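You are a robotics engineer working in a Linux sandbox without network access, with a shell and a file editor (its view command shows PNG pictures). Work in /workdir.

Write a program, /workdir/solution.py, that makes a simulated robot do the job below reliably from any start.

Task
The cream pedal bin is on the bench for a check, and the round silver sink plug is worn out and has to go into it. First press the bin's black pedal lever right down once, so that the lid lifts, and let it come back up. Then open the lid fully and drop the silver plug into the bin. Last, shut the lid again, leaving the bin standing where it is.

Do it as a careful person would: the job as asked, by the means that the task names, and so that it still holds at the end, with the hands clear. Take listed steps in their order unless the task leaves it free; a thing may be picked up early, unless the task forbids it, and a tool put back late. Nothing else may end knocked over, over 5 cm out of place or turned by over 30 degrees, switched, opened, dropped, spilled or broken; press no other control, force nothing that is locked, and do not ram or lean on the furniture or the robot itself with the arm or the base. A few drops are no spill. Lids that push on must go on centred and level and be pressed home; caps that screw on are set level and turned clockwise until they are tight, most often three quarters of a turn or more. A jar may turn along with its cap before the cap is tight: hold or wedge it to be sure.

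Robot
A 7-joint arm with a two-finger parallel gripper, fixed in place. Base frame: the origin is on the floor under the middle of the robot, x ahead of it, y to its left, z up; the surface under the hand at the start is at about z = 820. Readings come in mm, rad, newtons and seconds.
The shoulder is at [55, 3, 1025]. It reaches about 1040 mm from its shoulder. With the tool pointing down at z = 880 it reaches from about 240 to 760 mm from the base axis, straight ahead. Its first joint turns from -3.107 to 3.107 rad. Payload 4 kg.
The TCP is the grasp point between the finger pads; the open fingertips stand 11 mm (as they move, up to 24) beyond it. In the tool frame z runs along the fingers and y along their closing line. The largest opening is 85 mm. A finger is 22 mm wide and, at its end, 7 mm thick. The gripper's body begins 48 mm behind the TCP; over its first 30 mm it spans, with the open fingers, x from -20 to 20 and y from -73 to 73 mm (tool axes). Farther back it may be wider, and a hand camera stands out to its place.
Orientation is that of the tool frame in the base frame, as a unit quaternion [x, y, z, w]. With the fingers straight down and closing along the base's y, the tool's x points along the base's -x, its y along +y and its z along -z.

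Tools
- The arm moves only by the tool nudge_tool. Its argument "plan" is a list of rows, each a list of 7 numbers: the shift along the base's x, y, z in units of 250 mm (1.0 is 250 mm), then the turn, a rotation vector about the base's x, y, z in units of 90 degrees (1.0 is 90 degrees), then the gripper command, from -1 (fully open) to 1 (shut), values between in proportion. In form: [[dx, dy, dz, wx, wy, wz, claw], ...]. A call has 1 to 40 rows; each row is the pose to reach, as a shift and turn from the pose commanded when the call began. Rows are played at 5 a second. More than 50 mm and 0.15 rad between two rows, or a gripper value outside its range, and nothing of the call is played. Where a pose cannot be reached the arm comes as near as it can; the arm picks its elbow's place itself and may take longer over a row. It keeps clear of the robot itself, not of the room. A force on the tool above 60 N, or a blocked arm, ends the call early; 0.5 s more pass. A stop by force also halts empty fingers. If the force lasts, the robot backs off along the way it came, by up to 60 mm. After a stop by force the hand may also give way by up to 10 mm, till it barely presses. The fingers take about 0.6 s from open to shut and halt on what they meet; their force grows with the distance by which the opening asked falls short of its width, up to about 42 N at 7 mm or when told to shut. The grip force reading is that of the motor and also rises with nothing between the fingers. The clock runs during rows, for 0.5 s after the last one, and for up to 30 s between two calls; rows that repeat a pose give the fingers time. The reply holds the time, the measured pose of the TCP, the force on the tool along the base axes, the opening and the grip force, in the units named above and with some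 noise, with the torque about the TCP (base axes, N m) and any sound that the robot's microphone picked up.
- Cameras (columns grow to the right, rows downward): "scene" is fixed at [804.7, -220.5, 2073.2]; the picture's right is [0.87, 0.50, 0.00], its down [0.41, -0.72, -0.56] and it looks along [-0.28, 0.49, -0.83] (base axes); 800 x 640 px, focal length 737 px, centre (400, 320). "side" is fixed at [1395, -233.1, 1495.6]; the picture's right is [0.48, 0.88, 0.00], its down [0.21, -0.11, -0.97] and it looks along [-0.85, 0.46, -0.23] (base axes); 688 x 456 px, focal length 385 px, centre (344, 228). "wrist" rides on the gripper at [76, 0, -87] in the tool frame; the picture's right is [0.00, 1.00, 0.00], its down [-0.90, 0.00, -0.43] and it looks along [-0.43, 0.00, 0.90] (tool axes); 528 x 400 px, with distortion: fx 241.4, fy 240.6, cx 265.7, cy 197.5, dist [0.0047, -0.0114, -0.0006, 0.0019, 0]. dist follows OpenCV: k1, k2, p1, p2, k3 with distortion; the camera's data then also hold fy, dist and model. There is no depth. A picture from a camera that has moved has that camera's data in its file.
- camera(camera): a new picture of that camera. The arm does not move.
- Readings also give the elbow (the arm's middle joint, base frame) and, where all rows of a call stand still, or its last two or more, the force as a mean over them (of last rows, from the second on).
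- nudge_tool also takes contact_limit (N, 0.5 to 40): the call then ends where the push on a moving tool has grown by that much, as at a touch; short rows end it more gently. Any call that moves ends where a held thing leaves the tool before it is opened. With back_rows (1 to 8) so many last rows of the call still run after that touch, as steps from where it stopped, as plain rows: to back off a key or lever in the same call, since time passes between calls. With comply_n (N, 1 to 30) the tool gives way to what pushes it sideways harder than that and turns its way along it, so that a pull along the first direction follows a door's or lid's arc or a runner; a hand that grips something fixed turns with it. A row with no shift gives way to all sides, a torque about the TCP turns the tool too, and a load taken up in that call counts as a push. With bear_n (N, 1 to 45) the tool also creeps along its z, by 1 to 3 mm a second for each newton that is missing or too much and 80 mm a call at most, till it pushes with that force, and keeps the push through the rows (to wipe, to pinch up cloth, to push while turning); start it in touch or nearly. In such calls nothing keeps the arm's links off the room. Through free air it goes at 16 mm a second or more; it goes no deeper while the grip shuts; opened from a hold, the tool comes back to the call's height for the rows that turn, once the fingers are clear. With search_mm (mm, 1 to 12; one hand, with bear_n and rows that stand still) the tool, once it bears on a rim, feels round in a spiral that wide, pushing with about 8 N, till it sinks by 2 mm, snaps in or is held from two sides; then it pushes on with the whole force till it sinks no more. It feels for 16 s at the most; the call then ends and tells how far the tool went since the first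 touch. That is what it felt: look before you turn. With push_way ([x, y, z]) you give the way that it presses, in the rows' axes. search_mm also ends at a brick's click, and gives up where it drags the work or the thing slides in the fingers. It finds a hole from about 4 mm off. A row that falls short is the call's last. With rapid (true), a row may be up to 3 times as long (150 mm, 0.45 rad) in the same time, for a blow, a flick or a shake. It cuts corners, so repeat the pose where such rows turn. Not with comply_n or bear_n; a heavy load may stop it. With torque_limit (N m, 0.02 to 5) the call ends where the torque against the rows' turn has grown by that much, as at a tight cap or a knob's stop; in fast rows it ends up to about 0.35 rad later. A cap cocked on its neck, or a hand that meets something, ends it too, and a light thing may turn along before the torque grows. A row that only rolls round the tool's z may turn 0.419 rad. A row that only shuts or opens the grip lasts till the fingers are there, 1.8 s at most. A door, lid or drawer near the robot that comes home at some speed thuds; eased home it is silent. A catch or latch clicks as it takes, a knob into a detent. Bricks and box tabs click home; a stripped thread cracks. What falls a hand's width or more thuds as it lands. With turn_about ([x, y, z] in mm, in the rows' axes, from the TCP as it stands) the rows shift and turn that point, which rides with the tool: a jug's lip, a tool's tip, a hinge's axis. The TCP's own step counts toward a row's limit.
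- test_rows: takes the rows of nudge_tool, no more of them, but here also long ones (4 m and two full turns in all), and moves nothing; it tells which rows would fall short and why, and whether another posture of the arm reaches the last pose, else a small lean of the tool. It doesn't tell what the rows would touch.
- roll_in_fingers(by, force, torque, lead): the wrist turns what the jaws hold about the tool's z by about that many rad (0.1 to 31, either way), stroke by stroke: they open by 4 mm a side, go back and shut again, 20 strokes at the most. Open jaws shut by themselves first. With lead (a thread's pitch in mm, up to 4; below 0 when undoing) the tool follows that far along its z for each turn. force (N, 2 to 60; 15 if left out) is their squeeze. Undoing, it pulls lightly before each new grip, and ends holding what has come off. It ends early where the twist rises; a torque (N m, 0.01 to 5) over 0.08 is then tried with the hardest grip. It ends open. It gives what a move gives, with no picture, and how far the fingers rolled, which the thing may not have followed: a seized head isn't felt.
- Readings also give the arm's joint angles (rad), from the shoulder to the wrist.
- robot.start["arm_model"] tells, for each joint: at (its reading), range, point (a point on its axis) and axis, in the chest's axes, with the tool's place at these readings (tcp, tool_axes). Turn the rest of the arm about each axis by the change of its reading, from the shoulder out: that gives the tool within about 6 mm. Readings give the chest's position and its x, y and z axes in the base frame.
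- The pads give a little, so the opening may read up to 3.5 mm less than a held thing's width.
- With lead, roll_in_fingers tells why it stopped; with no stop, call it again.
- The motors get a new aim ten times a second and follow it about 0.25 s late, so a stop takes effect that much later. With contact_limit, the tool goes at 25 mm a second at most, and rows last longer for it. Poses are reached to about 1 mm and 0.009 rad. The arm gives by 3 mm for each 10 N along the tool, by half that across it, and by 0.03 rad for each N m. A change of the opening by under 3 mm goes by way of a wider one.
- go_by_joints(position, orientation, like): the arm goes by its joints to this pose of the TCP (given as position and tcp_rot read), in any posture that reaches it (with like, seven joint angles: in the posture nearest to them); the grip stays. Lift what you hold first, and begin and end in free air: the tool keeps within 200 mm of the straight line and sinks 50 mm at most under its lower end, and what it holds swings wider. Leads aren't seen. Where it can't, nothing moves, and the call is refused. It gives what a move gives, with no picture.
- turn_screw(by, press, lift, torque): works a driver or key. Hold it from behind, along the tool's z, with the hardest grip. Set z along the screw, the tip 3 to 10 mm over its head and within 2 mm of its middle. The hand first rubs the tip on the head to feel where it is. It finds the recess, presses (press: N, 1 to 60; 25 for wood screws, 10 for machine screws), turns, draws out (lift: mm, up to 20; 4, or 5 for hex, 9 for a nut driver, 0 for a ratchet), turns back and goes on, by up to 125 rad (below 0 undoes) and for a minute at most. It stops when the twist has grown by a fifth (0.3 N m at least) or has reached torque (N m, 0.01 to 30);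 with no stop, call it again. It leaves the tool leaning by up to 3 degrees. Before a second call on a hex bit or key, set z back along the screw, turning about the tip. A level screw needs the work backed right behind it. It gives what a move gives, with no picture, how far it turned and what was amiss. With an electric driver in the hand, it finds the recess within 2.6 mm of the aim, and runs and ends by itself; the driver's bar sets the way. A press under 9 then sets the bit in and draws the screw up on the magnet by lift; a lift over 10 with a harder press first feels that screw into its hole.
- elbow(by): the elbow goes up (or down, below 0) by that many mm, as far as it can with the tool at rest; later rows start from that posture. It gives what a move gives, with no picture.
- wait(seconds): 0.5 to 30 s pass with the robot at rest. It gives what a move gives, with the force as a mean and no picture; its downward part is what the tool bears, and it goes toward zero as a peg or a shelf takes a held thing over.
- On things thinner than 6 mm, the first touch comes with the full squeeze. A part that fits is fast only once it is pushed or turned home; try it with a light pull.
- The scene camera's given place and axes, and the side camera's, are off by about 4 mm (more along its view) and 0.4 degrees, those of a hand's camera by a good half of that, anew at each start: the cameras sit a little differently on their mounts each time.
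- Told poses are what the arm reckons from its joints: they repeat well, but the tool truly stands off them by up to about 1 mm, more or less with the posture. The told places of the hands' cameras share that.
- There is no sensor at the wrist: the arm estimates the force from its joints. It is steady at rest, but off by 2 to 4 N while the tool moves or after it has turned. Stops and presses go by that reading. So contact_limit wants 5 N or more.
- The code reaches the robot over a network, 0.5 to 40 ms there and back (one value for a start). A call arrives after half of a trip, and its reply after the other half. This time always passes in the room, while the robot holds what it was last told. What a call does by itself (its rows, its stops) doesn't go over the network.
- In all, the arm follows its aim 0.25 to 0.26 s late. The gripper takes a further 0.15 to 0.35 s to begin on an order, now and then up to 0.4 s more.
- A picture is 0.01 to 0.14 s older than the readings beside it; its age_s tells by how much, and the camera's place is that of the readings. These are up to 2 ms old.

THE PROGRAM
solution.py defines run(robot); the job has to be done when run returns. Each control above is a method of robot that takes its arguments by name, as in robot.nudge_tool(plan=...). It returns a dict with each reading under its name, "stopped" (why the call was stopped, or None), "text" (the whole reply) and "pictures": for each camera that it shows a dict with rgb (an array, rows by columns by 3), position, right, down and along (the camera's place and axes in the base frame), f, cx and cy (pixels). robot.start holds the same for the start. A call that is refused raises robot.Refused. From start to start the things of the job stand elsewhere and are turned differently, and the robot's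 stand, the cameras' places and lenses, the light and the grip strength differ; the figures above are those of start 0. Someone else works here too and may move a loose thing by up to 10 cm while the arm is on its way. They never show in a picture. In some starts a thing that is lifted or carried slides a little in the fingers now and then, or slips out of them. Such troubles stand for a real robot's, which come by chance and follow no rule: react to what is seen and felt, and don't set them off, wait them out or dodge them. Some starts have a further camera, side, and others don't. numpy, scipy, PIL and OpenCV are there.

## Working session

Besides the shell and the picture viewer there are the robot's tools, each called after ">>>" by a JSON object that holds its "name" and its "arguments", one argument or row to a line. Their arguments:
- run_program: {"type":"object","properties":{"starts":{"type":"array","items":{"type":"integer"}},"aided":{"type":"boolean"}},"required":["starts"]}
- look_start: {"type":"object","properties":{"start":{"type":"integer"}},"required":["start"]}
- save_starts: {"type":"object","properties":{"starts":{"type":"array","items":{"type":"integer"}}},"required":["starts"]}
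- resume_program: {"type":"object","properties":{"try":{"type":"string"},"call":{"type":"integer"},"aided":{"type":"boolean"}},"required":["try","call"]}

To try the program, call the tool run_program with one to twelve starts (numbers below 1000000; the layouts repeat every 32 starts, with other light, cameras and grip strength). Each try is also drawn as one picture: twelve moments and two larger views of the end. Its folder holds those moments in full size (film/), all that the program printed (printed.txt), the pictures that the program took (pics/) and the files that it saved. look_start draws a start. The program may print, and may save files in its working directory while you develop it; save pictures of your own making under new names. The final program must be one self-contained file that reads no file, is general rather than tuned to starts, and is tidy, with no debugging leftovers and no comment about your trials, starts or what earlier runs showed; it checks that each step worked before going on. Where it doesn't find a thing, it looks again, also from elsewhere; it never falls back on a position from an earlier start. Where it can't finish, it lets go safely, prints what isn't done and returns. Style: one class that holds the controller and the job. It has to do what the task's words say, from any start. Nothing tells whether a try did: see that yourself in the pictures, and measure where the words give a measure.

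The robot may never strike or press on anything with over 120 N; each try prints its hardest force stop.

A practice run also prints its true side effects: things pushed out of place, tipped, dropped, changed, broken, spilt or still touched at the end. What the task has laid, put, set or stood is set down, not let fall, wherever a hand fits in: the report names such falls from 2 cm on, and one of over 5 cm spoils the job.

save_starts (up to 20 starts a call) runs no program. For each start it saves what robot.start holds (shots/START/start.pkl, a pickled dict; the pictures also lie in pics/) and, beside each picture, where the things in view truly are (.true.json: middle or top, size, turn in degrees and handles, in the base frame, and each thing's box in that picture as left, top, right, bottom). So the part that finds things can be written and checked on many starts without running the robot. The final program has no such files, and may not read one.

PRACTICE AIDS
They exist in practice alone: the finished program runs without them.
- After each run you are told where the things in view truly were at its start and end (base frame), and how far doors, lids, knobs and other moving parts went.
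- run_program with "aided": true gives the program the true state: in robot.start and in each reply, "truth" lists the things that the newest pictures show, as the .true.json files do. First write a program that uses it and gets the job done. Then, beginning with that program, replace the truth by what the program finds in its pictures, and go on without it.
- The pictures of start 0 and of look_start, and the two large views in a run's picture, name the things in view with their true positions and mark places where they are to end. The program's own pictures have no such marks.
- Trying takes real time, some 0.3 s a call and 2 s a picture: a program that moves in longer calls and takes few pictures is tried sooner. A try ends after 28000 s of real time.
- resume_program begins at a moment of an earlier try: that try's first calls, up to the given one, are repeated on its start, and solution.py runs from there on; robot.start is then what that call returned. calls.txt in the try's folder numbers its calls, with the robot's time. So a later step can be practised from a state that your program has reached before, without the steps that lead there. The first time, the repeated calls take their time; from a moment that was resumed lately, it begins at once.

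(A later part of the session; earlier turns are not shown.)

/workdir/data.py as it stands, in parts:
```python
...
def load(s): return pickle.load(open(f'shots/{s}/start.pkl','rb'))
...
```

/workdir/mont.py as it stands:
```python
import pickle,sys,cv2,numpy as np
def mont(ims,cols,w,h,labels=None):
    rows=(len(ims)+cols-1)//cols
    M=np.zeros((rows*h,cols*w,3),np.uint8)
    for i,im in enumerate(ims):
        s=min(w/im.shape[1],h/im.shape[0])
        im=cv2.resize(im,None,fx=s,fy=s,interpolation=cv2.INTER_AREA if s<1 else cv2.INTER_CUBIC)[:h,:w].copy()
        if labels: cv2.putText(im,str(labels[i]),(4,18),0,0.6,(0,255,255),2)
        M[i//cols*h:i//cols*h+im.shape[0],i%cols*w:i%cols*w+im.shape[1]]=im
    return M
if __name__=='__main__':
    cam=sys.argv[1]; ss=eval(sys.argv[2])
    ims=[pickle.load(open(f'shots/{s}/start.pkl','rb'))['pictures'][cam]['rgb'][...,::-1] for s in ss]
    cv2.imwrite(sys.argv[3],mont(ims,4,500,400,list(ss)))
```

```bash
cd /workdir; grep -v "^{" runs/009_start3/log.txt | sed -E 's/ q \[[^]]*\]//' | cut -c1-130 | grep -B4 -A2 -m1 "79[89].0, -17"; grep -c REFUSED runs/009*/log.txt | tr '\n' ' '; grep -h "tread\|NOT\|carry" runs/009*/log.txt | cut -c1-24| tr '\n' ';'; echo; grep "thud\|stopped\|short" runs/009*/log.txt | sed -E 's/ q \[[^]]*\]//' | cut -c1-170; python3 -c "
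from mont import *
import glob,pickle
f=[x for s in (0,7,9) for x in sorted(glob.glob(f'runs/009_start{s}/p*wrist*'))]
cv2.imwrite('v/a.png',mont([pickle.load(open(x,'rb'))['pictures']['wrist']['rgb'][...,::-1] for x in f[:20]],5,400,303))"
```

```text
   94.8 [454.7, 153.9, 927.0] F [-4.63, 1.53, -1.86] w 20.4   [94.0, [802.0, -180.0, 992.0]] []
carry 318 [1.63 1.63]
   101.8 [783.3, -175.6, 1255.7] F [-2.95, -0.28, 0.36] w 20.4   [94.0, [802.0, -180.0, 992.0]] []
   103.7 [783.9, -176.1, 1166.5] F [-1.03, -0.91, 1.27] w 20.4   [94.0, [802.0, -180.0, 992.0]] []
   105.6 [783.9, -176.9, 1165.0] F [-0.83, -0.82, 0.25] w 39.7  thud [94.0, [798.0, -178.0, 992.0]] []
   107.1 [783.0, -175.5, 1255.1] F [-2.58, 0.09, -0.43] w 39.9   [94.0, [798.0, -178.0, 992.0]] []
   109.4 [783.1, -175.6, 1254.7] F [-2.75, 0.57, -0.74] w 85.3   [94.0, [798.0, -178.0, 992.0]] []
runs/009_start0/log.txt:0 runs/009_start1/log.txt:0 runs/009_start13/log.txt:0 runs/009_start17/log.txt:0 runs/009_start2/log.txt:0 runs/009_start3/log.txt:0 runs/009_start5/log.txt:0 runs/009_start7/log.txt:3 runs/009_start9/log.txt:0 tread 0.117733785680457;carry 195 [2.28 2.29];tread 0.617733785680457;carry 249 [2.16 2.16];tread 0.7177337856804797;carry 220 [1.16 1.16];tread 0.3177337856805025;carry 157 [1.99 2.  ];tread 0.3177337856805025;carry 157 [0.92 0.92];NOT FOLLOWED [[ 0.25  0.;tread 0.517733785680548;carry 318 [1.63 1.63];tread 0.0177337856805479;carry 246 [1.42 1.43];tread 0.117733785680457;carry 176 [1.25 1.29];tread 0.2177337856804797;carry 265 [1.47 1.55];
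runs/009_start0/log.txt:   32.5 [661.1, 59.7, 889.7] F [0.65, -1.41, 2.84] w 0.0  thud [-0.0, [681.0, 222.0, 992.0]] []
runs/009_start0/log.txt:   95.1 [669.1, 217.9, 1170.6] F [4.09, 2.89, 1.05] w 40.3  thud [94.0, [681.0, 222.0, 992.0]] []
runs/009_start0/log.txt:   124.0 [660.1, 79.0, 1200.5] F [-2.88, 0.25, 2.54] w 85.3  thud [-0.0, [681.0, 222.0, 992.0]] []
runs/009_start1/log.txt:   87.6 [200.5, -722.5, 1168.3] F [0.45, -1.29, 2.4] w 40.3  thud [94.0, [203.0, -739.0, 992.0]] []
runs/009_start13/log.txt:   36.1 [322.0, 542.4, 890.5] F [-1.8, -2.08, 3.53] w 0.0  thud [-0.0, [480.0, 583.0, 992.0]] []
runs/009_start13/log.txt:   92.2 [470.2, 570.0, 1168.1] F [-5.57, 1.95, -1.61] w 40.0  thud [94.0, [480.0, 583.0, 992.0]] []
runs/009_start13/log.txt:   118.9 [344.2, 547.6, 1200.4] F [4.69, 0.24, 2.36] w 85.3  thud [-0.0, [480.0, 583.0, 992.0]] []
runs/009_start17/log.txt:   98.4 [691.6, -85.1, 1170.8] F [-2.67, -0.8, -0.9] w 39.9  thud [94.0, [704.0, -87.0, 992.0]] []
runs/009_start2/log.txt:   37.0 [494.5, 155.5, 889.9] F [-0.62, -0.27, 1.42] w 0.0  thud [-0.0, [646.0, 97.0, 992.0]] []
runs/009_start2/log.txt:   101.9 [633.9, 95.4, 1170.7] F [2.35, 1.41, 0.78] w 40.0  thud [94.0, [646.0, 97.0, 992.0]] []
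runs/009_start3/log.txt:   44.8 [766.0, -22.1, 890.2] F [-1.77, -0.1, -0.21] w 0.0  thud [-0.0, [802.0, -180.0, 992.0]] []
runs/009_start3/log.txt:   105.6 [783.9, -176.9, 1165.0] F [-0.83, -0.82, 0.25] w 39.7  thud [94.0, [798.0, -178.0, 992.0]] []
runs/009_start5/log.txt:   39.5 [630.5, 263.7, 889.5] F [-3.43, -0.97, 2.16] w 0.0  thud [-0.0, [749.0, 152.0, 992.0]] []
runs/009_start5/log.txt:   93.9 [732.7, 148.5, 1168.2] F [-2.56, -1.98, 1.2] w 40.2  thud [94.0, [749.0, 152.0, 992.0]] []
runs/009_start7/log.txt:   38.4 [572.8, 172.0, 889.8] F [-0.51, -1.51, 3.5] w 0.0  thud [-0.0, [610.0, 331.0, 992.0]] []
runs/009_start7/log.txt:   96.3 [599.5, 324.8, 1171.1] F [0.83, -2.04, -2.34] w 40.3  thud [94.0, [610.0, 331.0, 992.0]] []
runs/009_start9/log.txt:   96.5 [712.4, 175.4, 1168.5] F [0.78, -1.91, -1.89] w 39.9  thud [94.0, [728.0, 180.0, 992.0]] []
```

View /workdir/v/a.png

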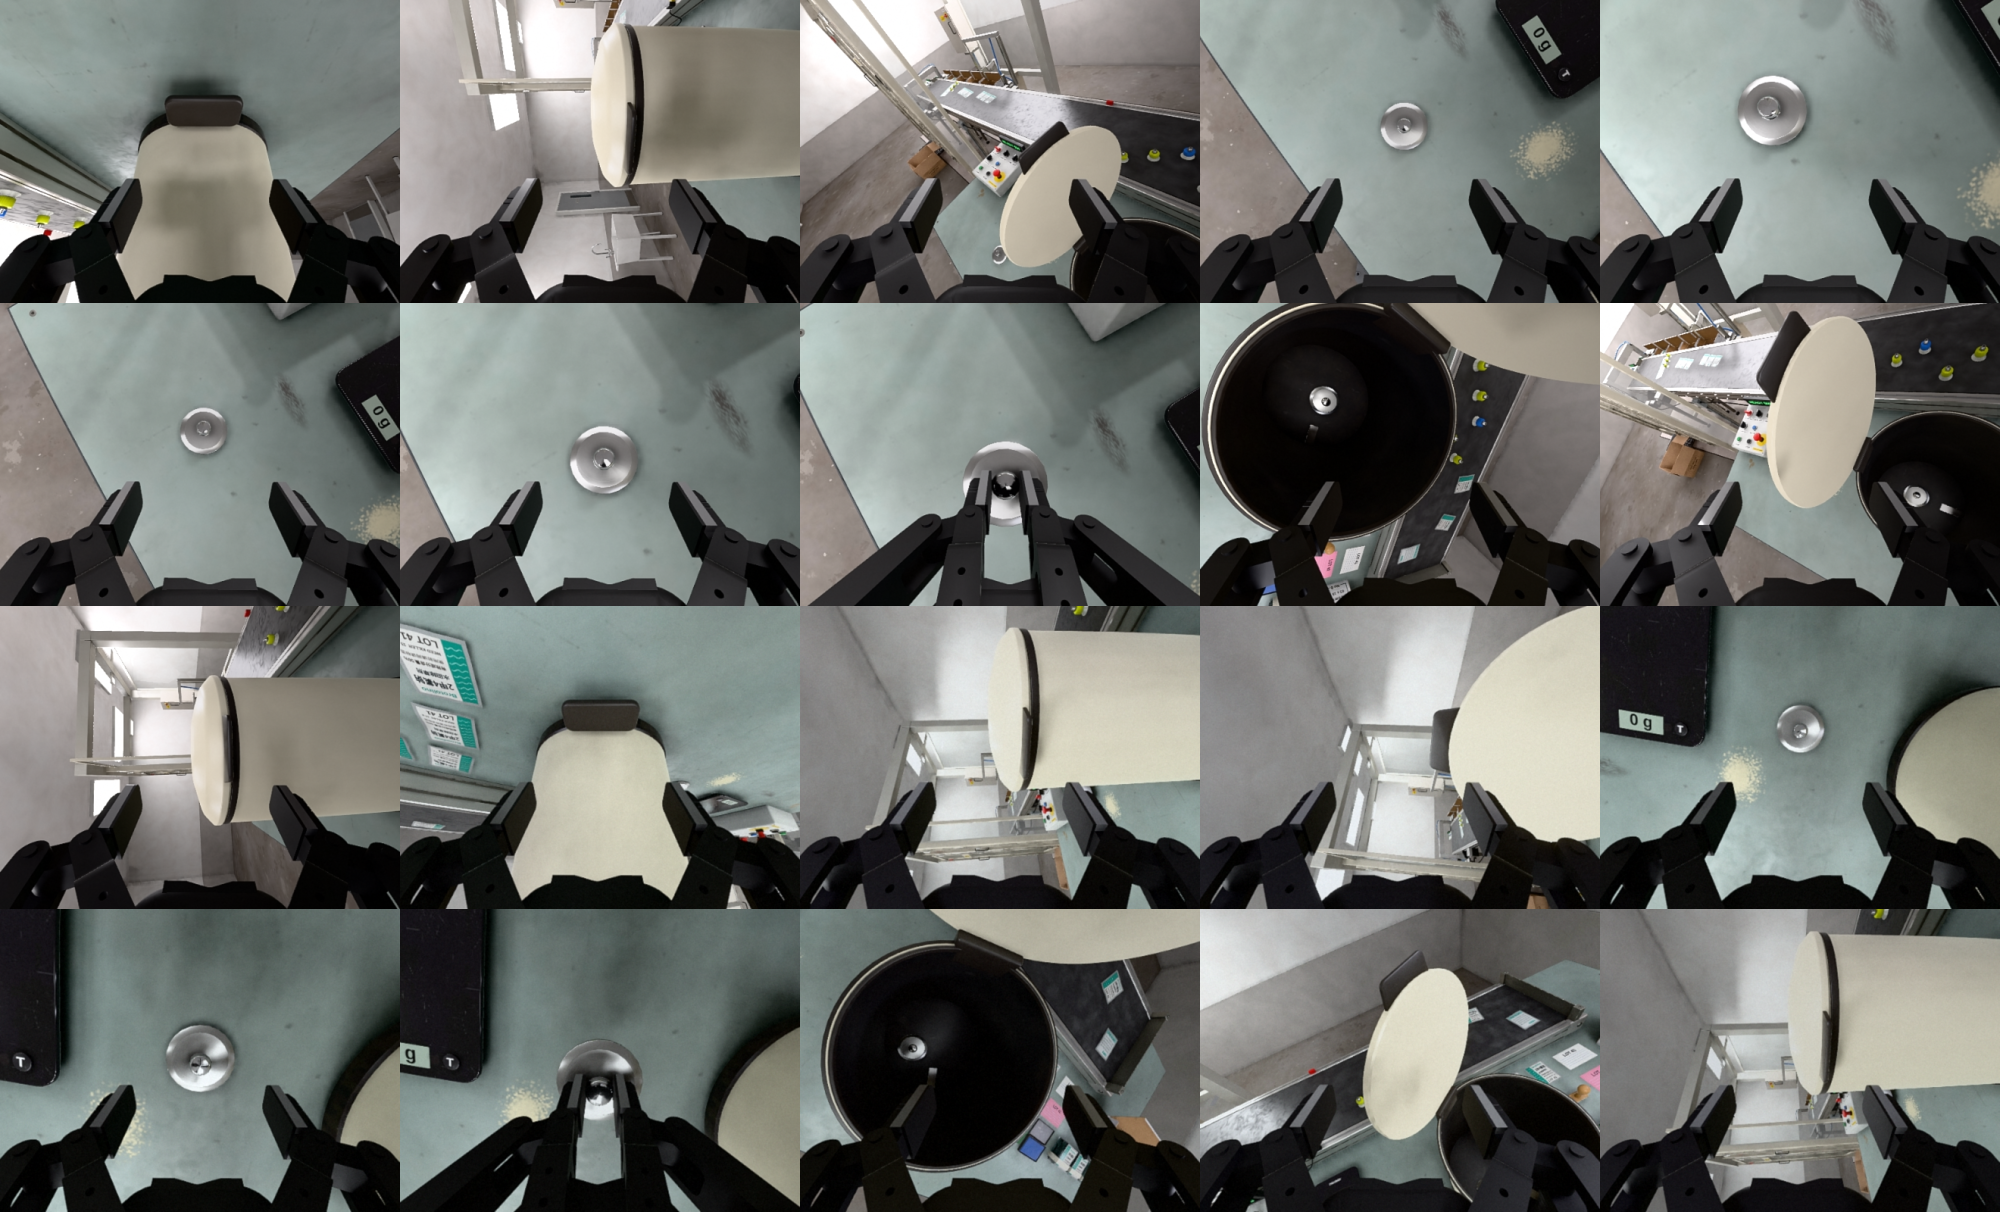

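```bash
cd /workdir && ls && cat src/a_head.py src/b_arm.py
```

```text
base.py
crop.py
data.py
draw.py
ed.py
exp.py
mk.sh
mont.py
off.py
pics
runs
shots
solution.py
src
start0
summ.py
t1.py
t2.py
v
"""Pedal bin: tread the pedal once, open the lid, drop the sink plug in, shut the lid.

Lengths are in mm and poses are 4 x 4 matrices in the base frame. Most geometry works on
stacks of poses, so that many ways to do a step can be compared on a model of the arm.
"""
import itertools
import warnings

import cv2
import numpy as np
from scipy import ndimage, optimize
from scipy.spatial.transform import Rotation

UP = np.array([0.0, 0.0, 1.0])
BENCH = 820.0

# The bin. Radii count from its axis, heights from the floor.
BIN_RADIUS = 125.0
HINGE_Z = BENCH + 349
LID_STOP = np.radians(94)
TAB_RADIUS = 147.0
PEDAL_RADIUS = 150.0
PEDAL_UP, PEDAL_DOWN = BENCH + 44, BENCH + 14.5

# The lid's angle at each pose of the paths that open and shut it.
OPENING = np.radians([0, 0, 0, 0, 8, 16, 24, 32, 40, 48, 56, 64, 72, 80, 87, 93.5, 93.5, 93.5])
CLOSING = np.radians([94, 94, 94, 88, 81, 75, 68, 61, 54, 47, 40, 32, 24, 15, 6, 0, 0, 0, 0])

# The plug.
KNOB_Z = BENCH + 22

# The hand and the robot's own camera mast.
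OPEN, SHUT = 85.0, 0.0
MAST = np.array([-50.0, 165.0])
MAST_HEAD = np.array([-20.0, 160.0, 1543.0])


def unit(v):
    return v / np.linalg.norm(v, axis=-1, keepdims=True)


def dot(a, b):
    return np.sum(a * b, axis=-1, keepdims=True)


def level(angle):
    """The horizontal unit vector with this bearing."""
    return np.stack([np.cos(angle), np.sin(angle), np.zeros_like(angle)], axis=-1)


def pose(position, z, x):
    """The pose with the given z axis and an x axis as near to x as can be."""
    position, z, x = np.broadcast_arrays(position, unit(z), x)
    x = unit(x - z * dot(x, z))
    out = np.zeros(z.shape[:-1] + (4, 4))
    out[..., :3, :] = np.stack([x, np.cross(z, x), z, position], axis=-1)
    out[..., 3, 3] = 1
    return out


def shifted(poses, by):
    out = np.array(poses)
    out[..., :3, 3] += by
    return out


def turn_between(a, b):
    """The rotation vector (base axes) that takes pose a to pose b."""
    turn = b[..., :3, :3] @ np.swapaxes(a[..., :3, :3], -1, -2)
    vectors = Rotation.from_matrix(turn.reshape(-1, 3, 3)).as_rotvec()
    return vectors.reshape(turn.shape[:-1])


def slab_distance(*excess):
    """Signed distance to a box or cylinder, from how far a point is beyond each bound."""
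    excess = np.stack(np.broadcast_arrays(*excess))
    return np.linalg.norm(np.maximum(excess, 0), axis=0) + np.minimum(excess.max(axis=0), 0)


def choices(*lists):
    """All combinations of the listed values, as one column for each list."""
    return np.array(list(itertools.product(*lists)), float).T[..., None]


def leaning(point, back, tilt, bearing, roll):
    """The hand pointing down at a point from back away, its wrist tilted towards a bearing.

    With no roll the hand's camera is on its upper side.
    """
    back, tilt, roll = (np.asarray(v, float)[..., None] for v in (back, tilt, roll))
    z = -UP * np.cos(tilt) - level(bearing) * np.sin(tilt)
    x = UP * np.sin(tilt) - level(bearing) * np.cos(tilt)
    return pose(point - back * z, z, x * np.cos(roll) + np.cross(z, x) * np.sin(roll))


def bearing_of(v):
    return np.arctan2(v[..., 1], v[..., 0])


class PedalBinJob:
    """The controller (arm model, motion, sight) and the steps of the job."""

    def __init__(self, robot):
        self.robot = robot
        self.reading = robot.start
        self.aim = self.measured()
        self.opening = OPEN
        self.heard = []
        self.bin = None
        self.lid = 0.0
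        self.load_arm(robot.start)

    # ---------------------------------------------------------------- model of the arm

    def load_arm(self, start):
        model = start["arm_model"]
        axes, origin = np.array(start["chest axes"]), np.array(start["chest position"])
        self.model_at = np.array(model["at"])
        self.low, self.high = np.array(model["range"]).T
        self.joint_points = np.vstack([model["point"], model["tcp"]]) @ axes + origin
        self.joint_axes = unit(np.array(model["axis"]) @ axes)
        self.tool_axes = Rotation.from_matrix((np.array(model["tool_axes"]) @ axes).T).as_matrix()
        self.shoulder = np.append(self.joint_points[0, :2], self.joint_points[1, 2])
        self.limbs = np.linalg.norm(np.diff(self.joint_points[1::2], axis=0), axis=1)

    def forward(self, joints):
        """The tool's pose, and a point on each joint's axis with its direction."""
        turn = np.broadcast_to(np.eye(3), joints.shape[:-1] + (3, 3))
        point = np.broadcast_to(self.joint_points[0], joints.shape[:-1] + (3,))
        points, axes = [], []
        for i, axis in enumerate(self.joint_axes):
            points.append(point)
            axes.append(turn @ axis)
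            k = np.cross(np.eye(3), axis)
            by = (joints[..., i] - self.model_at[i])[..., None, None]
            turn = turn @ (np.eye(3) + np.sin(by) * k + (1 - np.cos(by)) * (k @ k))
            point = point + turn @ (self.joint_points[i + 1] - self.joint_points[i])
        tool = turn @ self.tool_axes
        return pose(point, tool[..., 2], tool[..., 0]), np.stack(points, -2), np.stack(axes, -2)

    def reach(self, joints, goals, rounds=3):
        """Bring postures to poses with least joint motion; also tells which got there."""
        for _ in range(rounds):
            tool, points, axes = self.forward(joints)
            miss = np.hstack([(goals - tool)[:, :3, 3] / 300, turn_between(tool, goals)])
            sweep = np.cross(axes, tool[:, None, :3, 3] - points) / 300
            jt = np.concatenate([sweep, axes], axis=-1)
            normal = np.swapaxes(jt, 1, 2) @ jt + 1e-3 * np.eye(6)
            joints = joints + (jt @ np.linalg.solve(normal, miss[..., None]))[..., 0]
        return joints, np.linalg.norm(miss, axis=1) < 0.01

    def postures(self, goals):
        """Elbow-up postures for each pose: five swings of the elbow, two bends of the wrist."""
        upper, fore, hand = self.limbs
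        line = (goals[:, :3, 3] - hand * goals[:, :3, 2] - self.shoulder)[:, None]
        span = np.clip(np.linalg.norm(line, axis=-1, keepdims=True), 200, upper + fore - 1)
        along = unit(line)
        side = unit(np.cross(UP, along))
        swing = np.array([0, -0.45, 0.45, -0.9, 0.9])[:, None]
        out = np.cross(along, side) * np.cos(swing) + side * np.sin(swing)
        rise = np.arccos((upper ** 2 + span ** 2 - fore ** 2) / (2 * upper * span))
        elbow = upper * (along * np.cos(rise) + out * np.sin(rise))
        hinge, forearm = np.cross(out, along), span * along - elbow
        first, second = (pose(elbow, z, np.cross(hinge, z))[..., :3, :3] for z in (elbow, forearm))
        straight = self.forward(np.zeros(7))[0][:3, :3]
        third = np.swapaxes(second, -1, -2) @ goals[:, None, :3, :3] @ straight.T
        with warnings.catch_warnings():
            warnings.simplefilter("ignore")
            shoulder, wrist = (Rotation.from_matrix(m.reshape(-1, 3, 3)).as_euler("ZYZ")
                               for m in (first, third))
        bend = np.arccos(dot(unit(elbow), unit(forearm))).reshape(-1, 1)
        joints = np.hstack([shoulder * [1, 1, -1], bend, wrist * [-1, 1, -1]])
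        flipped = joints * [1, 1, 1, 1, 1, -1, 1] + [0, 0, 0, 0, np.pi, 0, np.pi]
        both = np.stack([joints, flipped], axis=1).reshape(len(goals), -1, 7)
        return (both + np.pi) % (2 * np.pi) - np.pi

    def joint_room(self, joints):
        return np.minimum(joints - self.low, self.high - joints).min(axis=-1)

    def clearance(self, joints, lid, fingers=True, floor=BENCH):
        """The least gap between the arm, as a chain of balls, and bench, bin and robot."""
        tool, points, _ = self.forward(joints)
        hand = [(0, 0, -255, 46), (0, 0, -205, 46), (0, 0, -155, 46), (0, 0, -110, 44),
                (55, 0, -160, 45), (78, 0, -97, 32)]
        if fingers:
            hand += [(0, 42, -55, 34), (0, -42, -55, 34), (0, 0, 15, 38),
                     (0, 42, -5, 20), (0, -42, -5, 20)]
        hand = np.array(hand, float)
        shoulder, elbow, wrist = (points[..., i, None, :] for i in (1, 3, 5))
        share = np.linspace(0.25, 1, 4)[:, None]
        balls = np.concatenate([
            shoulder + share * (elbow - shoulder), elbow + share * (wrist - elbow),
            tool[..., None, :3, 3] + hand[:, :3] @ np.swapaxes(tool[..., :3, :3], -1, -2)], -2)
        radii = np.concatenate([[55, 50, 60, 75, 60, 50, 50, 68], hand[:, 3]])
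        flat, z = balls[..., :2], balls[..., 2]
        column = slab_distance(np.linalg.norm(flat - self.shoulder[:2], axis=-1) - 65,
                               z - self.shoulder[2] - 60)
        column[..., :4] = np.inf
        mast = slab_distance(np.linalg.norm(flat - MAST, axis=-1) - 30, z - MAST_HEAD[2])
        head = slab_distance(*np.moveaxis(abs(balls - MAST_HEAD) - [60, 90, 38], -1, 0))
        # The robot watches its own parts itself, so a smaller gap to them will do.
        gaps = [z - floor, radii + 3 * (np.min([column, mast, head], axis=0) - radii)]
        if self.bin is not None:
            gaps.append(slab_distance(np.linalg.norm(flat - self.bin[:2], axis=-1) - BIN_RADIUS,
                                      z - HINGE_Z))
            frame = self.lid_frame(lid)
            out, across, height = np.moveaxis(
                (balls - frame[..., None, :3, 3]) @ frame[..., :3, :3], -1, 0)
            gaps.append(slab_distance(np.hypot(out - BIN_RADIUS, across) - BIN_RADIUS,
                                      abs(height - 13) - 17))
            gaps.append(slab_distance(abs(out - 258) - 15, abs(across) - 38, abs(height - 2) - 3))
        return (np.min(gaps, axis=0) - radii).min(axis=-1)

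    def lid_frame(self, angle):
        """The lid's frame at the hinge: x towards the tab, z out of the dome."""
        angle = np.asarray(angle, float)[..., None]
        front = level(self.bin[2])
        hinge = np.append(self.bin[:2], HINGE_Z) - BIN_RADIUS * front
        return pose(hinge, UP * np.cos(angle) - front * np.sin(angle),
                    front * np.cos(angle) + UP * np.sin(angle))

    def rank(self, paths, costs, lids, start=None, fingers=False):
        """Rank tool paths by cost and by how freely the arm follows them from end to end.

        Gives (index of the path, its postures), best first.
        """
        wrists = paths[..., :3, 3] - self.limbs[2] * paths[..., :3, 2]
        spans = np.linalg.norm(wrists - self.shoulder, axis=-1)
        index = np.flatnonzero(spans.max(axis=1) < self.limbs[:2].sum() - 4)
        if not len(index):
            return []
        if start is None:
            joints = self.postures(paths[index, 0])
            index, joints = np.repeat(index, joints.shape[1]), joints.reshape(-1, 7)
        else:
            joints = np.tile(start, (len(index), 1))
        trails, worst = np.zeros((len(index), 0, 7)), np.zeros(len(index))
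        for k, lid in enumerate(np.broadcast_to(lids, paths.shape[1])):
            joints, there = self.reach(joints, paths[index, k])
            room, gap = self.joint_room(joints), self.clearance(joints, lid, fingers)
            strain = (8 * np.maximum(0.6 - room, 0) ** 2 + (np.maximum(55 - gap, 0) / 30) ** 2
                      + 8 * np.maximum(0.35 - joints[:, 1], 0) ** 2
                      + 3 * np.maximum(0.35 - abs(joints[:, 5]), 0) ** 2)
            keep = there & (room > 0.08) & (gap > 8)
            trails = np.concatenate([trails, joints[:, None]], axis=1)[keep]
            index, joints, worst = index[keep], joints[keep], np.maximum(worst, strain)[keep]
            if not len(index):
                return []
        steps = abs(np.diff(trails, axis=1)).max(axis=2)
        total = (np.asarray(costs)[index] + worst + 0.1 * steps.sum(axis=1)
                 + steps.max(axis=1, initial=0) ** 2 + 0.1 * abs(trails[:, :, 2]).mean(axis=1)
                 + 0.04 * abs(trails[:, 0] - self.joints()).sum(axis=1))
        self.totals = np.sort(total)  #DEV
        return [(index[i], trails[i]) for i in np.argsort(total)[:200]]

    def route(self, goal, seed):
        """A short, clear way through joint space from the present posture to goal."""
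        rng = np.random.default_rng(seed)
        best = np.linspace(self.joints(), goal, 4)
        for scale in (0.7, 0.5, 0.3, 0.2, 0.1):
            ways = np.tile(best, (200, 1, 1))
            ways[1:, 1:3] += rng.uniform(0, scale, (199, 1, 1)) * (
                rng.normal(size=(199, 1, 7)) + rng.normal(size=(199, 2, 7)))
            ways[:, 1:3] = np.clip(ways[:, 1:3], self.low + 0.1, self.high - 0.1)
            trails = np.linspace(ways[:, :-1], ways[:, 1:], 12, axis=2).reshape(200, -1, 7)
            gaps = self.clearance(trails, self.lid, floor=BENCH + 70)
            ramp = 8.0 * np.arange(gaps.shape[1])
            wanted = np.minimum(70, np.minimum(gaps[0, 0] + ramp, gaps[0, -1] + ramp[::-1]))
            tips = self.forward(trails)[0][..., :3, 3]
            cost = (np.maximum(wanted - gaps, 0).max(axis=1) / 10
                    + np.linalg.norm(np.diff(ways, axis=1), axis=2).sum(axis=1)
                    + np.linalg.norm(np.diff(tips, axis=1), axis=2).sum(axis=1) / 400)
            best, gaps = ways[np.argmin(cost)], gaps[np.argmin(cost)]
        print("route", np.round([gaps[0], gaps.min(), gaps[-1], cost.min()], 1))  #DEV
        return best if gaps.min() > min(25, gaps[0] - 5, gaps[-1] - 5) else None

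    # ---------------------------------------------------------------- motion

    def measured(self):
        axes = Rotation.from_quat(self.reading["tcp_rot"]).as_matrix()
        return pose(np.array(self.reading["position"]), axes[:, 2], axes[:, 0])

    def joints(self):
        return np.array(self.reading["joint angles"])

    def note(self, reading):
        self.reading = reading
        if reading.get("heard"):
            self.heard.append(str(reading["heard"]))

    @staticmethod
    def densify(start, goals, step, turn=0.12):
        """Poses along straight lines from start through the goals, at most a step apart."""
        poses = []
        for goal in goals:
            shift, spin = (goal - start)[:3, 3], turn_between(start, goal)
            count = np.ceil(max(np.linalg.norm(shift) / step, np.linalg.norm(spin) / turn, 1))
            for share in np.arange(1, count + 1) / count:
                axes = Rotation.from_rotvec(spin * share).as_matrix() @ start[:3, :3]
                poses.append(pose(start[:3, 3] + shift * share, axes[:, 2], axes[:, 0]))
            start = goal
        return np.array(poses)

    def rows(self, poses):
        claw = np.full((len(poses), 1), 1 - 2 * self.opening / OPEN)
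        return np.hstack([(poses - self.aim)[:, :3, 3] / 250,
                          turn_between(self.aim, poses) / (np.pi / 2), claw]).tolist()

    def in_reach(self, goals):
        """Whether the robot itself expects to reach these poses in turn."""
        try:
            return "fall short" not in self.robot.test_rows(plan=self.rows(goals))["text"]
        except self.robot.Refused:
            return False

    def move(self, goals, speed=150, slack=6, **limits):
        """Go through the goals on straight lines. False if the tool was stopped or fell short."""
        poses = self.densify(self.aim, np.reshape(goals, (-1, 4, 4)), speed / 5)
        poses = np.concatenate([poses, poses[-1:], poses[-1:]])
        for part in np.array_split(poses, np.ceil(len(poses) / 40)):
            self.note(self.robot.nudge_tool(plan=self.rows(part), **limits))
            self.aim = part[-1]
            short = np.linalg.norm((self.aim - self.measured())[:3, 3]) > slack
            if self.reading["stopped"] or short or "short" in self.reading["text"]:
                self.aim = self.measured()
                return False
        return True

    def grip(self, opening):
        if opening != self.opening:
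            self.opening = opening
            self.note(self.robot.nudge_tool(plan=self.rows(np.array([self.aim] * 5))))

    def hop(self, goal, splits=5):
        """Go straight through joint space, in pieces small enough for the robot to accept."""
        trail = np.linspace(self.joints(), goal, 9)
        tools = self.forward(trail)[0]
        tips = tools[:, :3, 3]
        if np.linalg.norm(tips - np.linspace(tips[0], tips[-1], 9), axis=1).max() < 80:
            try:
                self.note(self.robot.go_by_joints(
                    position=tips[-1].tolist(), like=goal.tolist(),
                    orientation=Rotation.from_matrix(tools[-1, :3, :3]).as_quat().tolist()))
            except self.robot.Refused:
                print("REFUSED", splits, np.round(goal, 2))  #DEV
                if not splits:
                    return self.move(tools[1:])
            else:
                self.aim = self.measured() if self.reading["stopped"] else tools[-1]
                return not self.reading["stopped"] and abs(self.joints() - goal).max() < 0.3
        return splits > 0 and self.hop(trail[4], splits - 1) and self.hop(goal, splits - 1)

    def travel(self, goal):
        """Go to a posture through free air."""
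        for seed in range(3):
            way = self.route(goal, seed)
            if way is not None and all(self.hop(posture) for posture in way[1:]):
                return True
        return False

    def begin(self, paths, costs, lids):
        """Go to the start of the best path that the arm can follow, and give its index."""
        tried = []
        for index, trail in self.rank(paths, costs, lids):
            if any(abs(trail - other).max() < 0.5 for other in tried):
                continue
            if self.travel(trail[0]) and self.in_reach(paths[index]):
                return index
            print("NOT FOLLOWED", np.round(trail[[0, -1]], 2))  #DEV
            tried.append(trail)
            if len(tried) == 5:
                break
        return None
```

```bash
cd /workdir && cat src/d_job.py src/dev.py src/aided.py
```

```text
    # ---------------------------------------------------------------- the pedal

    def pedal_paths(self):
        """Ways to tread with shut fingers: look from afar, hover, push past the stop."""
        tilt, turn, roll = np.radians(choices(
            [24, 32, 40, 50], [0, -25, 25, -50, 50], range(0, 360, 30)))
        centre = np.append(self.bin[:2], 0) + PEDAL_RADIUS * level(self.bin[2])
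        corner = np.sin(tilt) * (11 * abs(np.cos(roll)) + 7 * abs(np.sin(roll)))
        heights = corner + [PEDAL_UP + 25, PEDAL_UP + 20, PEDAL_UP + 12, PEDAL_DOWN]
        backs = self.fingertip(SHUT) + np.array([90, 45, 0, 0])
        paths = leaning(centre + heights[..., None] * UP, backs, tilt, self.bin[2] + turn, roll)
        return paths, (1.5 * tilt + 0.4 * abs(turn) + 0.2 * abs(np.sin(roll)))[:, 0]

    def line_up(self, make_paths, lids):
        """Go to the start of a path at the bin and check from there where the bin stands."""
        self.grip(OPEN)
        for _ in range(4):
            planned_for = self.bin
            index = self.begin(*make_paths(), lids)
            if index is None:
                raise RuntimeError("the arm finds no way to the bin")
            print("choice", index, np.round(self.totals[:2], 2))  #DEV
            if self.check_bin() and self.bin_shift(planned_for) < 25:
                return make_paths()[0][index]
        raise RuntimeError("the bin cannot be made out from near by")

    def bin_shift(self, before):
        return np.linalg.norm(self.bin[:2] - before[:2]) + TAB_RADIUS * np.linalg.norm(
            level(self.bin[2]) - level(before[2]))

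    def press_pedal(self):
        for _ in range(3):
            path = self.line_up(self.pedal_paths, self.lid)
            self.grip(SHUT)
            down = self.move(path[:3], 80) and self.tread(path[3])
            lifted = self.lid_angle() > np.radians(40)
            travel = PEDAL_UP - PEDAL_DOWN
            self.move(shifted(path[3], (travel - 13) * UP), 8, slack=20)
            self.move(shifted(path[3], (travel - 2) * UP), 2, slack=20)
            self.move(path[2::-1])
            if down and lifted:
                break
        else:
            raise RuntimeError("the pedal does not go down")
        self.lid = self.lid_angle()

    def tread(self, bottom):
        """Push until the force climbs while the hand stays: the pedal is then on its stop."""
        free, height = self.reading["ft_force"][2], np.inf
        for beyond in range(4, 22, 3):
            went = self.move(shifted(bottom, -beyond * UP), 15, slack=30, contact_limit=35)
            before, height = height, self.reading["position"][2]
            if not went or (self.reading["ft_force"][2] - free > 17 and before - height < 1):
                print("tread", height - bottom[2, 3])  #DEV
                return abs(height - bottom[2, 3]) < 6
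        return False

    # ---------------------------------------------------------------- the lid

    def hook(self, angle, pitch, yaw, spot, roll):
        """The open hand with one fingertip at a spot given in the lid's frame.

        The fingers point at the hinge, turned by yaw in the lid's plane and by pitch towards
        its dome; the other finger is on the dome's side. roll (1 or -1) swaps the two.
        """
        pitch, roll = pitch[..., None], roll[..., None]
        z = UP * np.sin(pitch) - level(yaw) * np.cos(pitch)
        y = UP * np.cos(pitch) + level(yaw) * np.sin(pitch)
        tcp = spot + y * OPEN / 2 - z * self.fingertip(OPEN)
        return self.lid_frame(angle) @ pose(tcp, z, roll * np.cross(y, z))

    @staticmethod
    def under_tab(pitch, yaw):
        """The spot at which a fingertip bears the tab and stays clear of the bin's wall."""
        out = 2 * BIN_RADIUS + 8 + 11 * abs(np.sin(yaw)) + 4 * np.sin(np.maximum(pitch, 0))
        overlap = 14 / np.maximum(np.cos(yaw), 0.35)
        return np.stack([out, 0 * out, 1.5 + overlap * np.tan(np.minimum(pitch, 0))], axis=-1)

    def opening_paths(self):
        """Ways to slide a finger under the tab, swing the lid to its stop and draw back."""
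        *angles, roll = choices([-35, -20, -5], [0, -25, 25, -45, 45], [40, 60, 80, 100],
                                [0, -30, 30, -60, 60, -85, 85], [1, -1])
        pitch0, yaw0, pitch1, yaw1 = np.radians(angles)
        share = OPENING / LID_STOP
        pitch, yaw = pitch0 + share * (pitch1 - pitch0), yaw0 + share * (yaw1 - yaw0)
        spot = self.under_tab(pitch, yaw)
        spot[:, :3, 2] -= 12
        paths = self.hook(OPENING, pitch, yaw, spot, roll)
        for k, back in ((0, 80), (1, 30), (-2, 40), (-1, 90)):
            paths[:, k, :3, 3] -= back * paths[:, k, :3, 2]
        costs = (0.6 * abs(pitch0 + 0.1) + 0.5 * yaw0 ** 2 + 0.15 * abs(yaw1)
                 + 0.2 * abs(pitch1 - 1.2))
        return paths, costs[:, 0]

    def closing_paths(self):
        """Ways to take the lid's edge between the open fingers, tip it and ease it down.

        The finger behind pulls the lid over its balance; the finger in front then bears it,
        slides out to the tab and lets the lid down on the rim.
        """
        *angles, roll = choices([-35, -20, -5], [0, -25, 25, -45, 45], [40, 50, 60],
                                [0, -40, 40, -60, 60, -80, 80, -100, 100], [0, -22, 22], [1, -1])
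        pitch0, yaw0, pitch1, where, skew = np.radians(angles)
        degrees = np.degrees(CLOSING)
        tipped, slid, turned = (np.interp(degrees, span, [1, 0])
                                for span in ([68, 94], [40, 68], [6, 68]))
        pitch = pitch1 + tipped * (np.radians(40) - pitch1) + turned * (pitch0 - np.radians(40))
        yaw = where + skew + turned * (yaw0 - where - skew)
        radius, thickness = np.where(where == 0, TAB_RADIUS, BIN_RADIUS), 8
        edge = [BIN_RADIUS, 0, thickness] + radius[..., None] * level(where)
        depth, span = 28, OPEN - 6
        inwards = span * np.sin(pitch) + depth * np.cos(pitch) - 11 * abs(np.tan(skew))
        height = depth * np.sin(pitch) - span * np.cos(pitch)
        around_edge = edge - inwards[..., None] * level(yaw) + height[..., None] * UP
        around_edge[:, degrees < 68] = around_edge[:, [np.argmin(abs(degrees - 68))]]
        spot = around_edge + slid[:, None] * (self.under_tab(pitch, yaw) - around_edge)
        spot[:, -3:, 2] -= 12
        paths = self.hook(CLOSING, pitch, yaw, spot, roll)
        for k, back in ((0, 90), (1, 45), (-2, 40), (-1, 80)):
            paths[:, k, :3, 3] -= back * paths[:, k, :3, 2]
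        costs = (0.6 * abs(pitch0 + 0.1) + 0.5 * yaw0 ** 2 + pitch1 + 0.3 * abs(skew)
                 + 0.15 * where ** 2)
        return paths, costs[:, 0]

    def open_lid(self):
        for _ in range(3):
            path = self.line_up(self.opening_paths, OPENING)
            if not (self.move(path[:2], 80) and self.move(path[2], 40, contact_limit=8)):
                self.move(path[0], 80)
                continue
            self.move(path[3], 40) and self.move(path[4:-3], 100) and self.move(path[-3], 25)
            self.move(shifted(self.aim, -90 * self.aim[:3, 2]), 100)
            self.lid = self.lid_angle(wrist=True)
            if self.lid > np.radians(92):
                return
        raise RuntimeError("the lid does not stay open")

    def shut_lid(self):
        for _ in range(3):
            path = self.line_up(self.closing_paths, CLOSING)
            if not (self.move(path[:2], 80) and self.move(path[2], 40, contact_limit=8)):
                self.move(path[0], 80)
                continue
            self.move(path[3:-4], 70) and self.move(path[-4:-2], 20)
            self.move(shifted(self.aim, -80 * self.aim[:3, 2]), 100)
            self.lid = self.lid_angle(wrist=True)
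            if self.lid < np.radians(2):
                return
        raise RuntimeError("the lid does not shut")

    @staticmethod
    def fingertip(opening):
        """How far the fingertips stand beyond the TCP."""
        return np.interp(opening, [0, 20, 40, 60, OPEN], [24, 24, 22.5, 19, 11])

    # ---------------------------------------------------------------- the plug

    def grasp_paths(self, plug):
        tilt, turn, roll = np.radians(choices(
            [0, 12, 22, 30, 38, 46, 54], [0, -30, 30, -60, 60, -90, 90], [0, 180]))
        knob = np.append(plug[:2], KNOB_Z)
        beyond = (9 - 9 * np.sin(tilt)) / np.cos(tilt)
        backs = self.fingertip(20) - beyond + [130, 85, 40, 0]
        paths = leaning(knob, backs, tilt, bearing_of(self.shoulder - knob) + turn, roll)
        return paths, (2.5 * tilt + 0.1 * abs(turn))[:, 0]

    def pick_plug(self):
        for _ in range(6):
            self.grip(OPEN)
            plug = self.find_plug()
            index = self.begin(*self.grasp_paths(plug), self.lid)
            if index is None:
                raise RuntimeError("the plug is out of reach")
            print("choice", index, np.round(self.totals[:2], 2))  #DEV
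            seen = self.plug_near(plug)
            if seen is None or np.linalg.norm(seen[:2] - plug[:2]) > 30:
                continue
            path = self.grasp_paths(seen)[0][index]
            self.move(path[:3])
            plug = self.plug_near(seen)
            if plug is None or np.linalg.norm(seen[:2] - plug[:2]) > 12:
                self.move(path[0])
                continue
            path = self.grasp_paths(plug)[0][index]
            self.grip(50)
            if self.move(path[2:], 60):
                self.grip(SHUT)
                if self.reading["width"] > 5:
                    return
                self.grip(OPEN)
            self.move(path[0])
        raise RuntimeError("the plug cannot be picked up")

    def carry_paths(self):
        tilt, turn, way = np.radians(choices(
            [10, 20, 30, 40, 50], [0, -30, 30, -60, 60, -90, 90, 180], range(-120, 121, 30)))
        centre = np.append(self.bin[:2], HINGE_Z)
        lifted = shifted(self.aim, 70 * UP)
        inward = bearing_of(self.shoulder - centre)
        beside = centre + 70 * UP + 230 * level(bearing_of(self.aim[:3, 3] - centre) + way)
        ends = leaning(centre + np.array([[70], [0]]) * UP, 25, tilt, inward, turn)
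        corners = np.concatenate([leaning(beside, 25, tilt, inward, turn), ends], axis=1)
        paths = [np.concatenate([[lifted], self.blend(lifted, a, 10), self.blend(a, b, 5)])
                 for a, b, c in corners]
        return np.array(paths), (tilt + 0.6 * abs(way))[:, 0]

    @staticmethod
    def blend(start, goal, count):
        share = np.arange(1, count + 1)[:, None] / count
        axes = Rotation.from_rotvec(share * turn_between(start, goal)).as_matrix() @ start[:3, :3]
        return pose(start[:3, 3] + share * (goal - start)[:3, 3], axes[..., 2], axes[..., 0])

    def drop_plug(self):
        for _ in range(4):
            self.pick_plug()
            paths, costs = self.carry_paths()
            self.move(paths[0, 0], 80)
            pic(self, 'wrist', 'held')
            if self.reading["width"] < 5:
                continue
            ranked = self.rank(paths, costs, self.lid, self.joints(), fingers=True)
            print("carry", ranked[0][0], np.round(self.totals[:2], 2))  #DEV
            path = paths[ranked[0][0]]
            self.move(path[1:], 150)
            if self.reading["width"] < 5:
                pic(self, 'wrist', 'lost')
                continue
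            self.move(shifted(path[-1], -90 * UP), 100)
            self.grip(40)
            self.move(path[-1])
            self.grip(OPEN)
            pic(self, 'wrist', 'inside')
            return

    def run(self):
        self.find_bin()
        self.press_pedal()
        self.open_lid()
        self.drop_plug()
        self.shut_lid()


def run(robot):
    PedalBinJob(robot).run()
import pickle as _pk
def _truth(job):
    for x in job.reading.get('truth') or []: job.T[x['name']]=x
_note=PedalBinJob.note
def note(self,r):
    _note(self,r);T={x['name']:x for x in r.get('truth') or []};self.T.update(T)
    _p('  ',r['time'],r['position'],'F',r.get('mean force',r['ft_force']),'w',r['width'],'q',np.round(r['joint angles'],2).tolist(),(r['stopped'] or '')[:90],r.get('heard',''),[(v.get('now',v['centre'])) for k,v in T.items() if k in('pedal bin lid','pedal bin')], [l for l in r['text'].split('\n') if 'short' in l])
PedalBinJob.note=note;PedalBinJob.T={}
def true_bin(job):
    _truth(job);T=job.T;l=T['pedal bin lid'];p=T['pedal']
    f=np.array(l['handles'][0])-l['pivot']+np.array(p['handles'][0])-p['pivot']
    return np.array([*T['pedal bin']['centre'][:2],np.arctan2(f[1],f[0])])
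_n=[0]
def pic(job,cam,tag):
    r=job.robot.camera(camera=cam);_n[0]+=1;r['reading']={k:v for k,v in job.reading.items() if k!='pictures'};r['T']=dict(job.T)
    _pk.dump(r,open(f'p{_n[0]:02d}_{cam}_{tag}.pkl','wb'));return r
import builtins as _b
def _p(*a):
    with open('log.txt','a') as f: _b.print(*a,file=f)
print=_p
def find_bin(s): s.bin=true_bin(s)
def check_bin(s):
    pic(s,'wrist','bin');s.bin=true_bin(s);return True
def lid_angle(s,wrist=False):
    if wrist: pic(s,'wrist','lid')
    r=pic(s,'scene','lid');s.T.update({x['name']:x for x in r['truth']});return np.radians(s.T['pedal bin lid']['now'])
def find_plug(s):
    r=pic(s,'scene','plug');s.T.update({x['name']:x for x in r['truth']});print(s.T['plug']);return np.array(s.T['plug']['centre'])
def plug_near(s,p):
    r=pic(s,'wrist','plug');s.T.update({x['name']:x for x in r['truth']});print(s.T['plug']['centre']);return np.array(s.T['plug']['centre'])
for f in(find_bin,check_bin,lid_angle,find_plug,plug_near): setattr(PedalBinJob,f.__name__,f)
```

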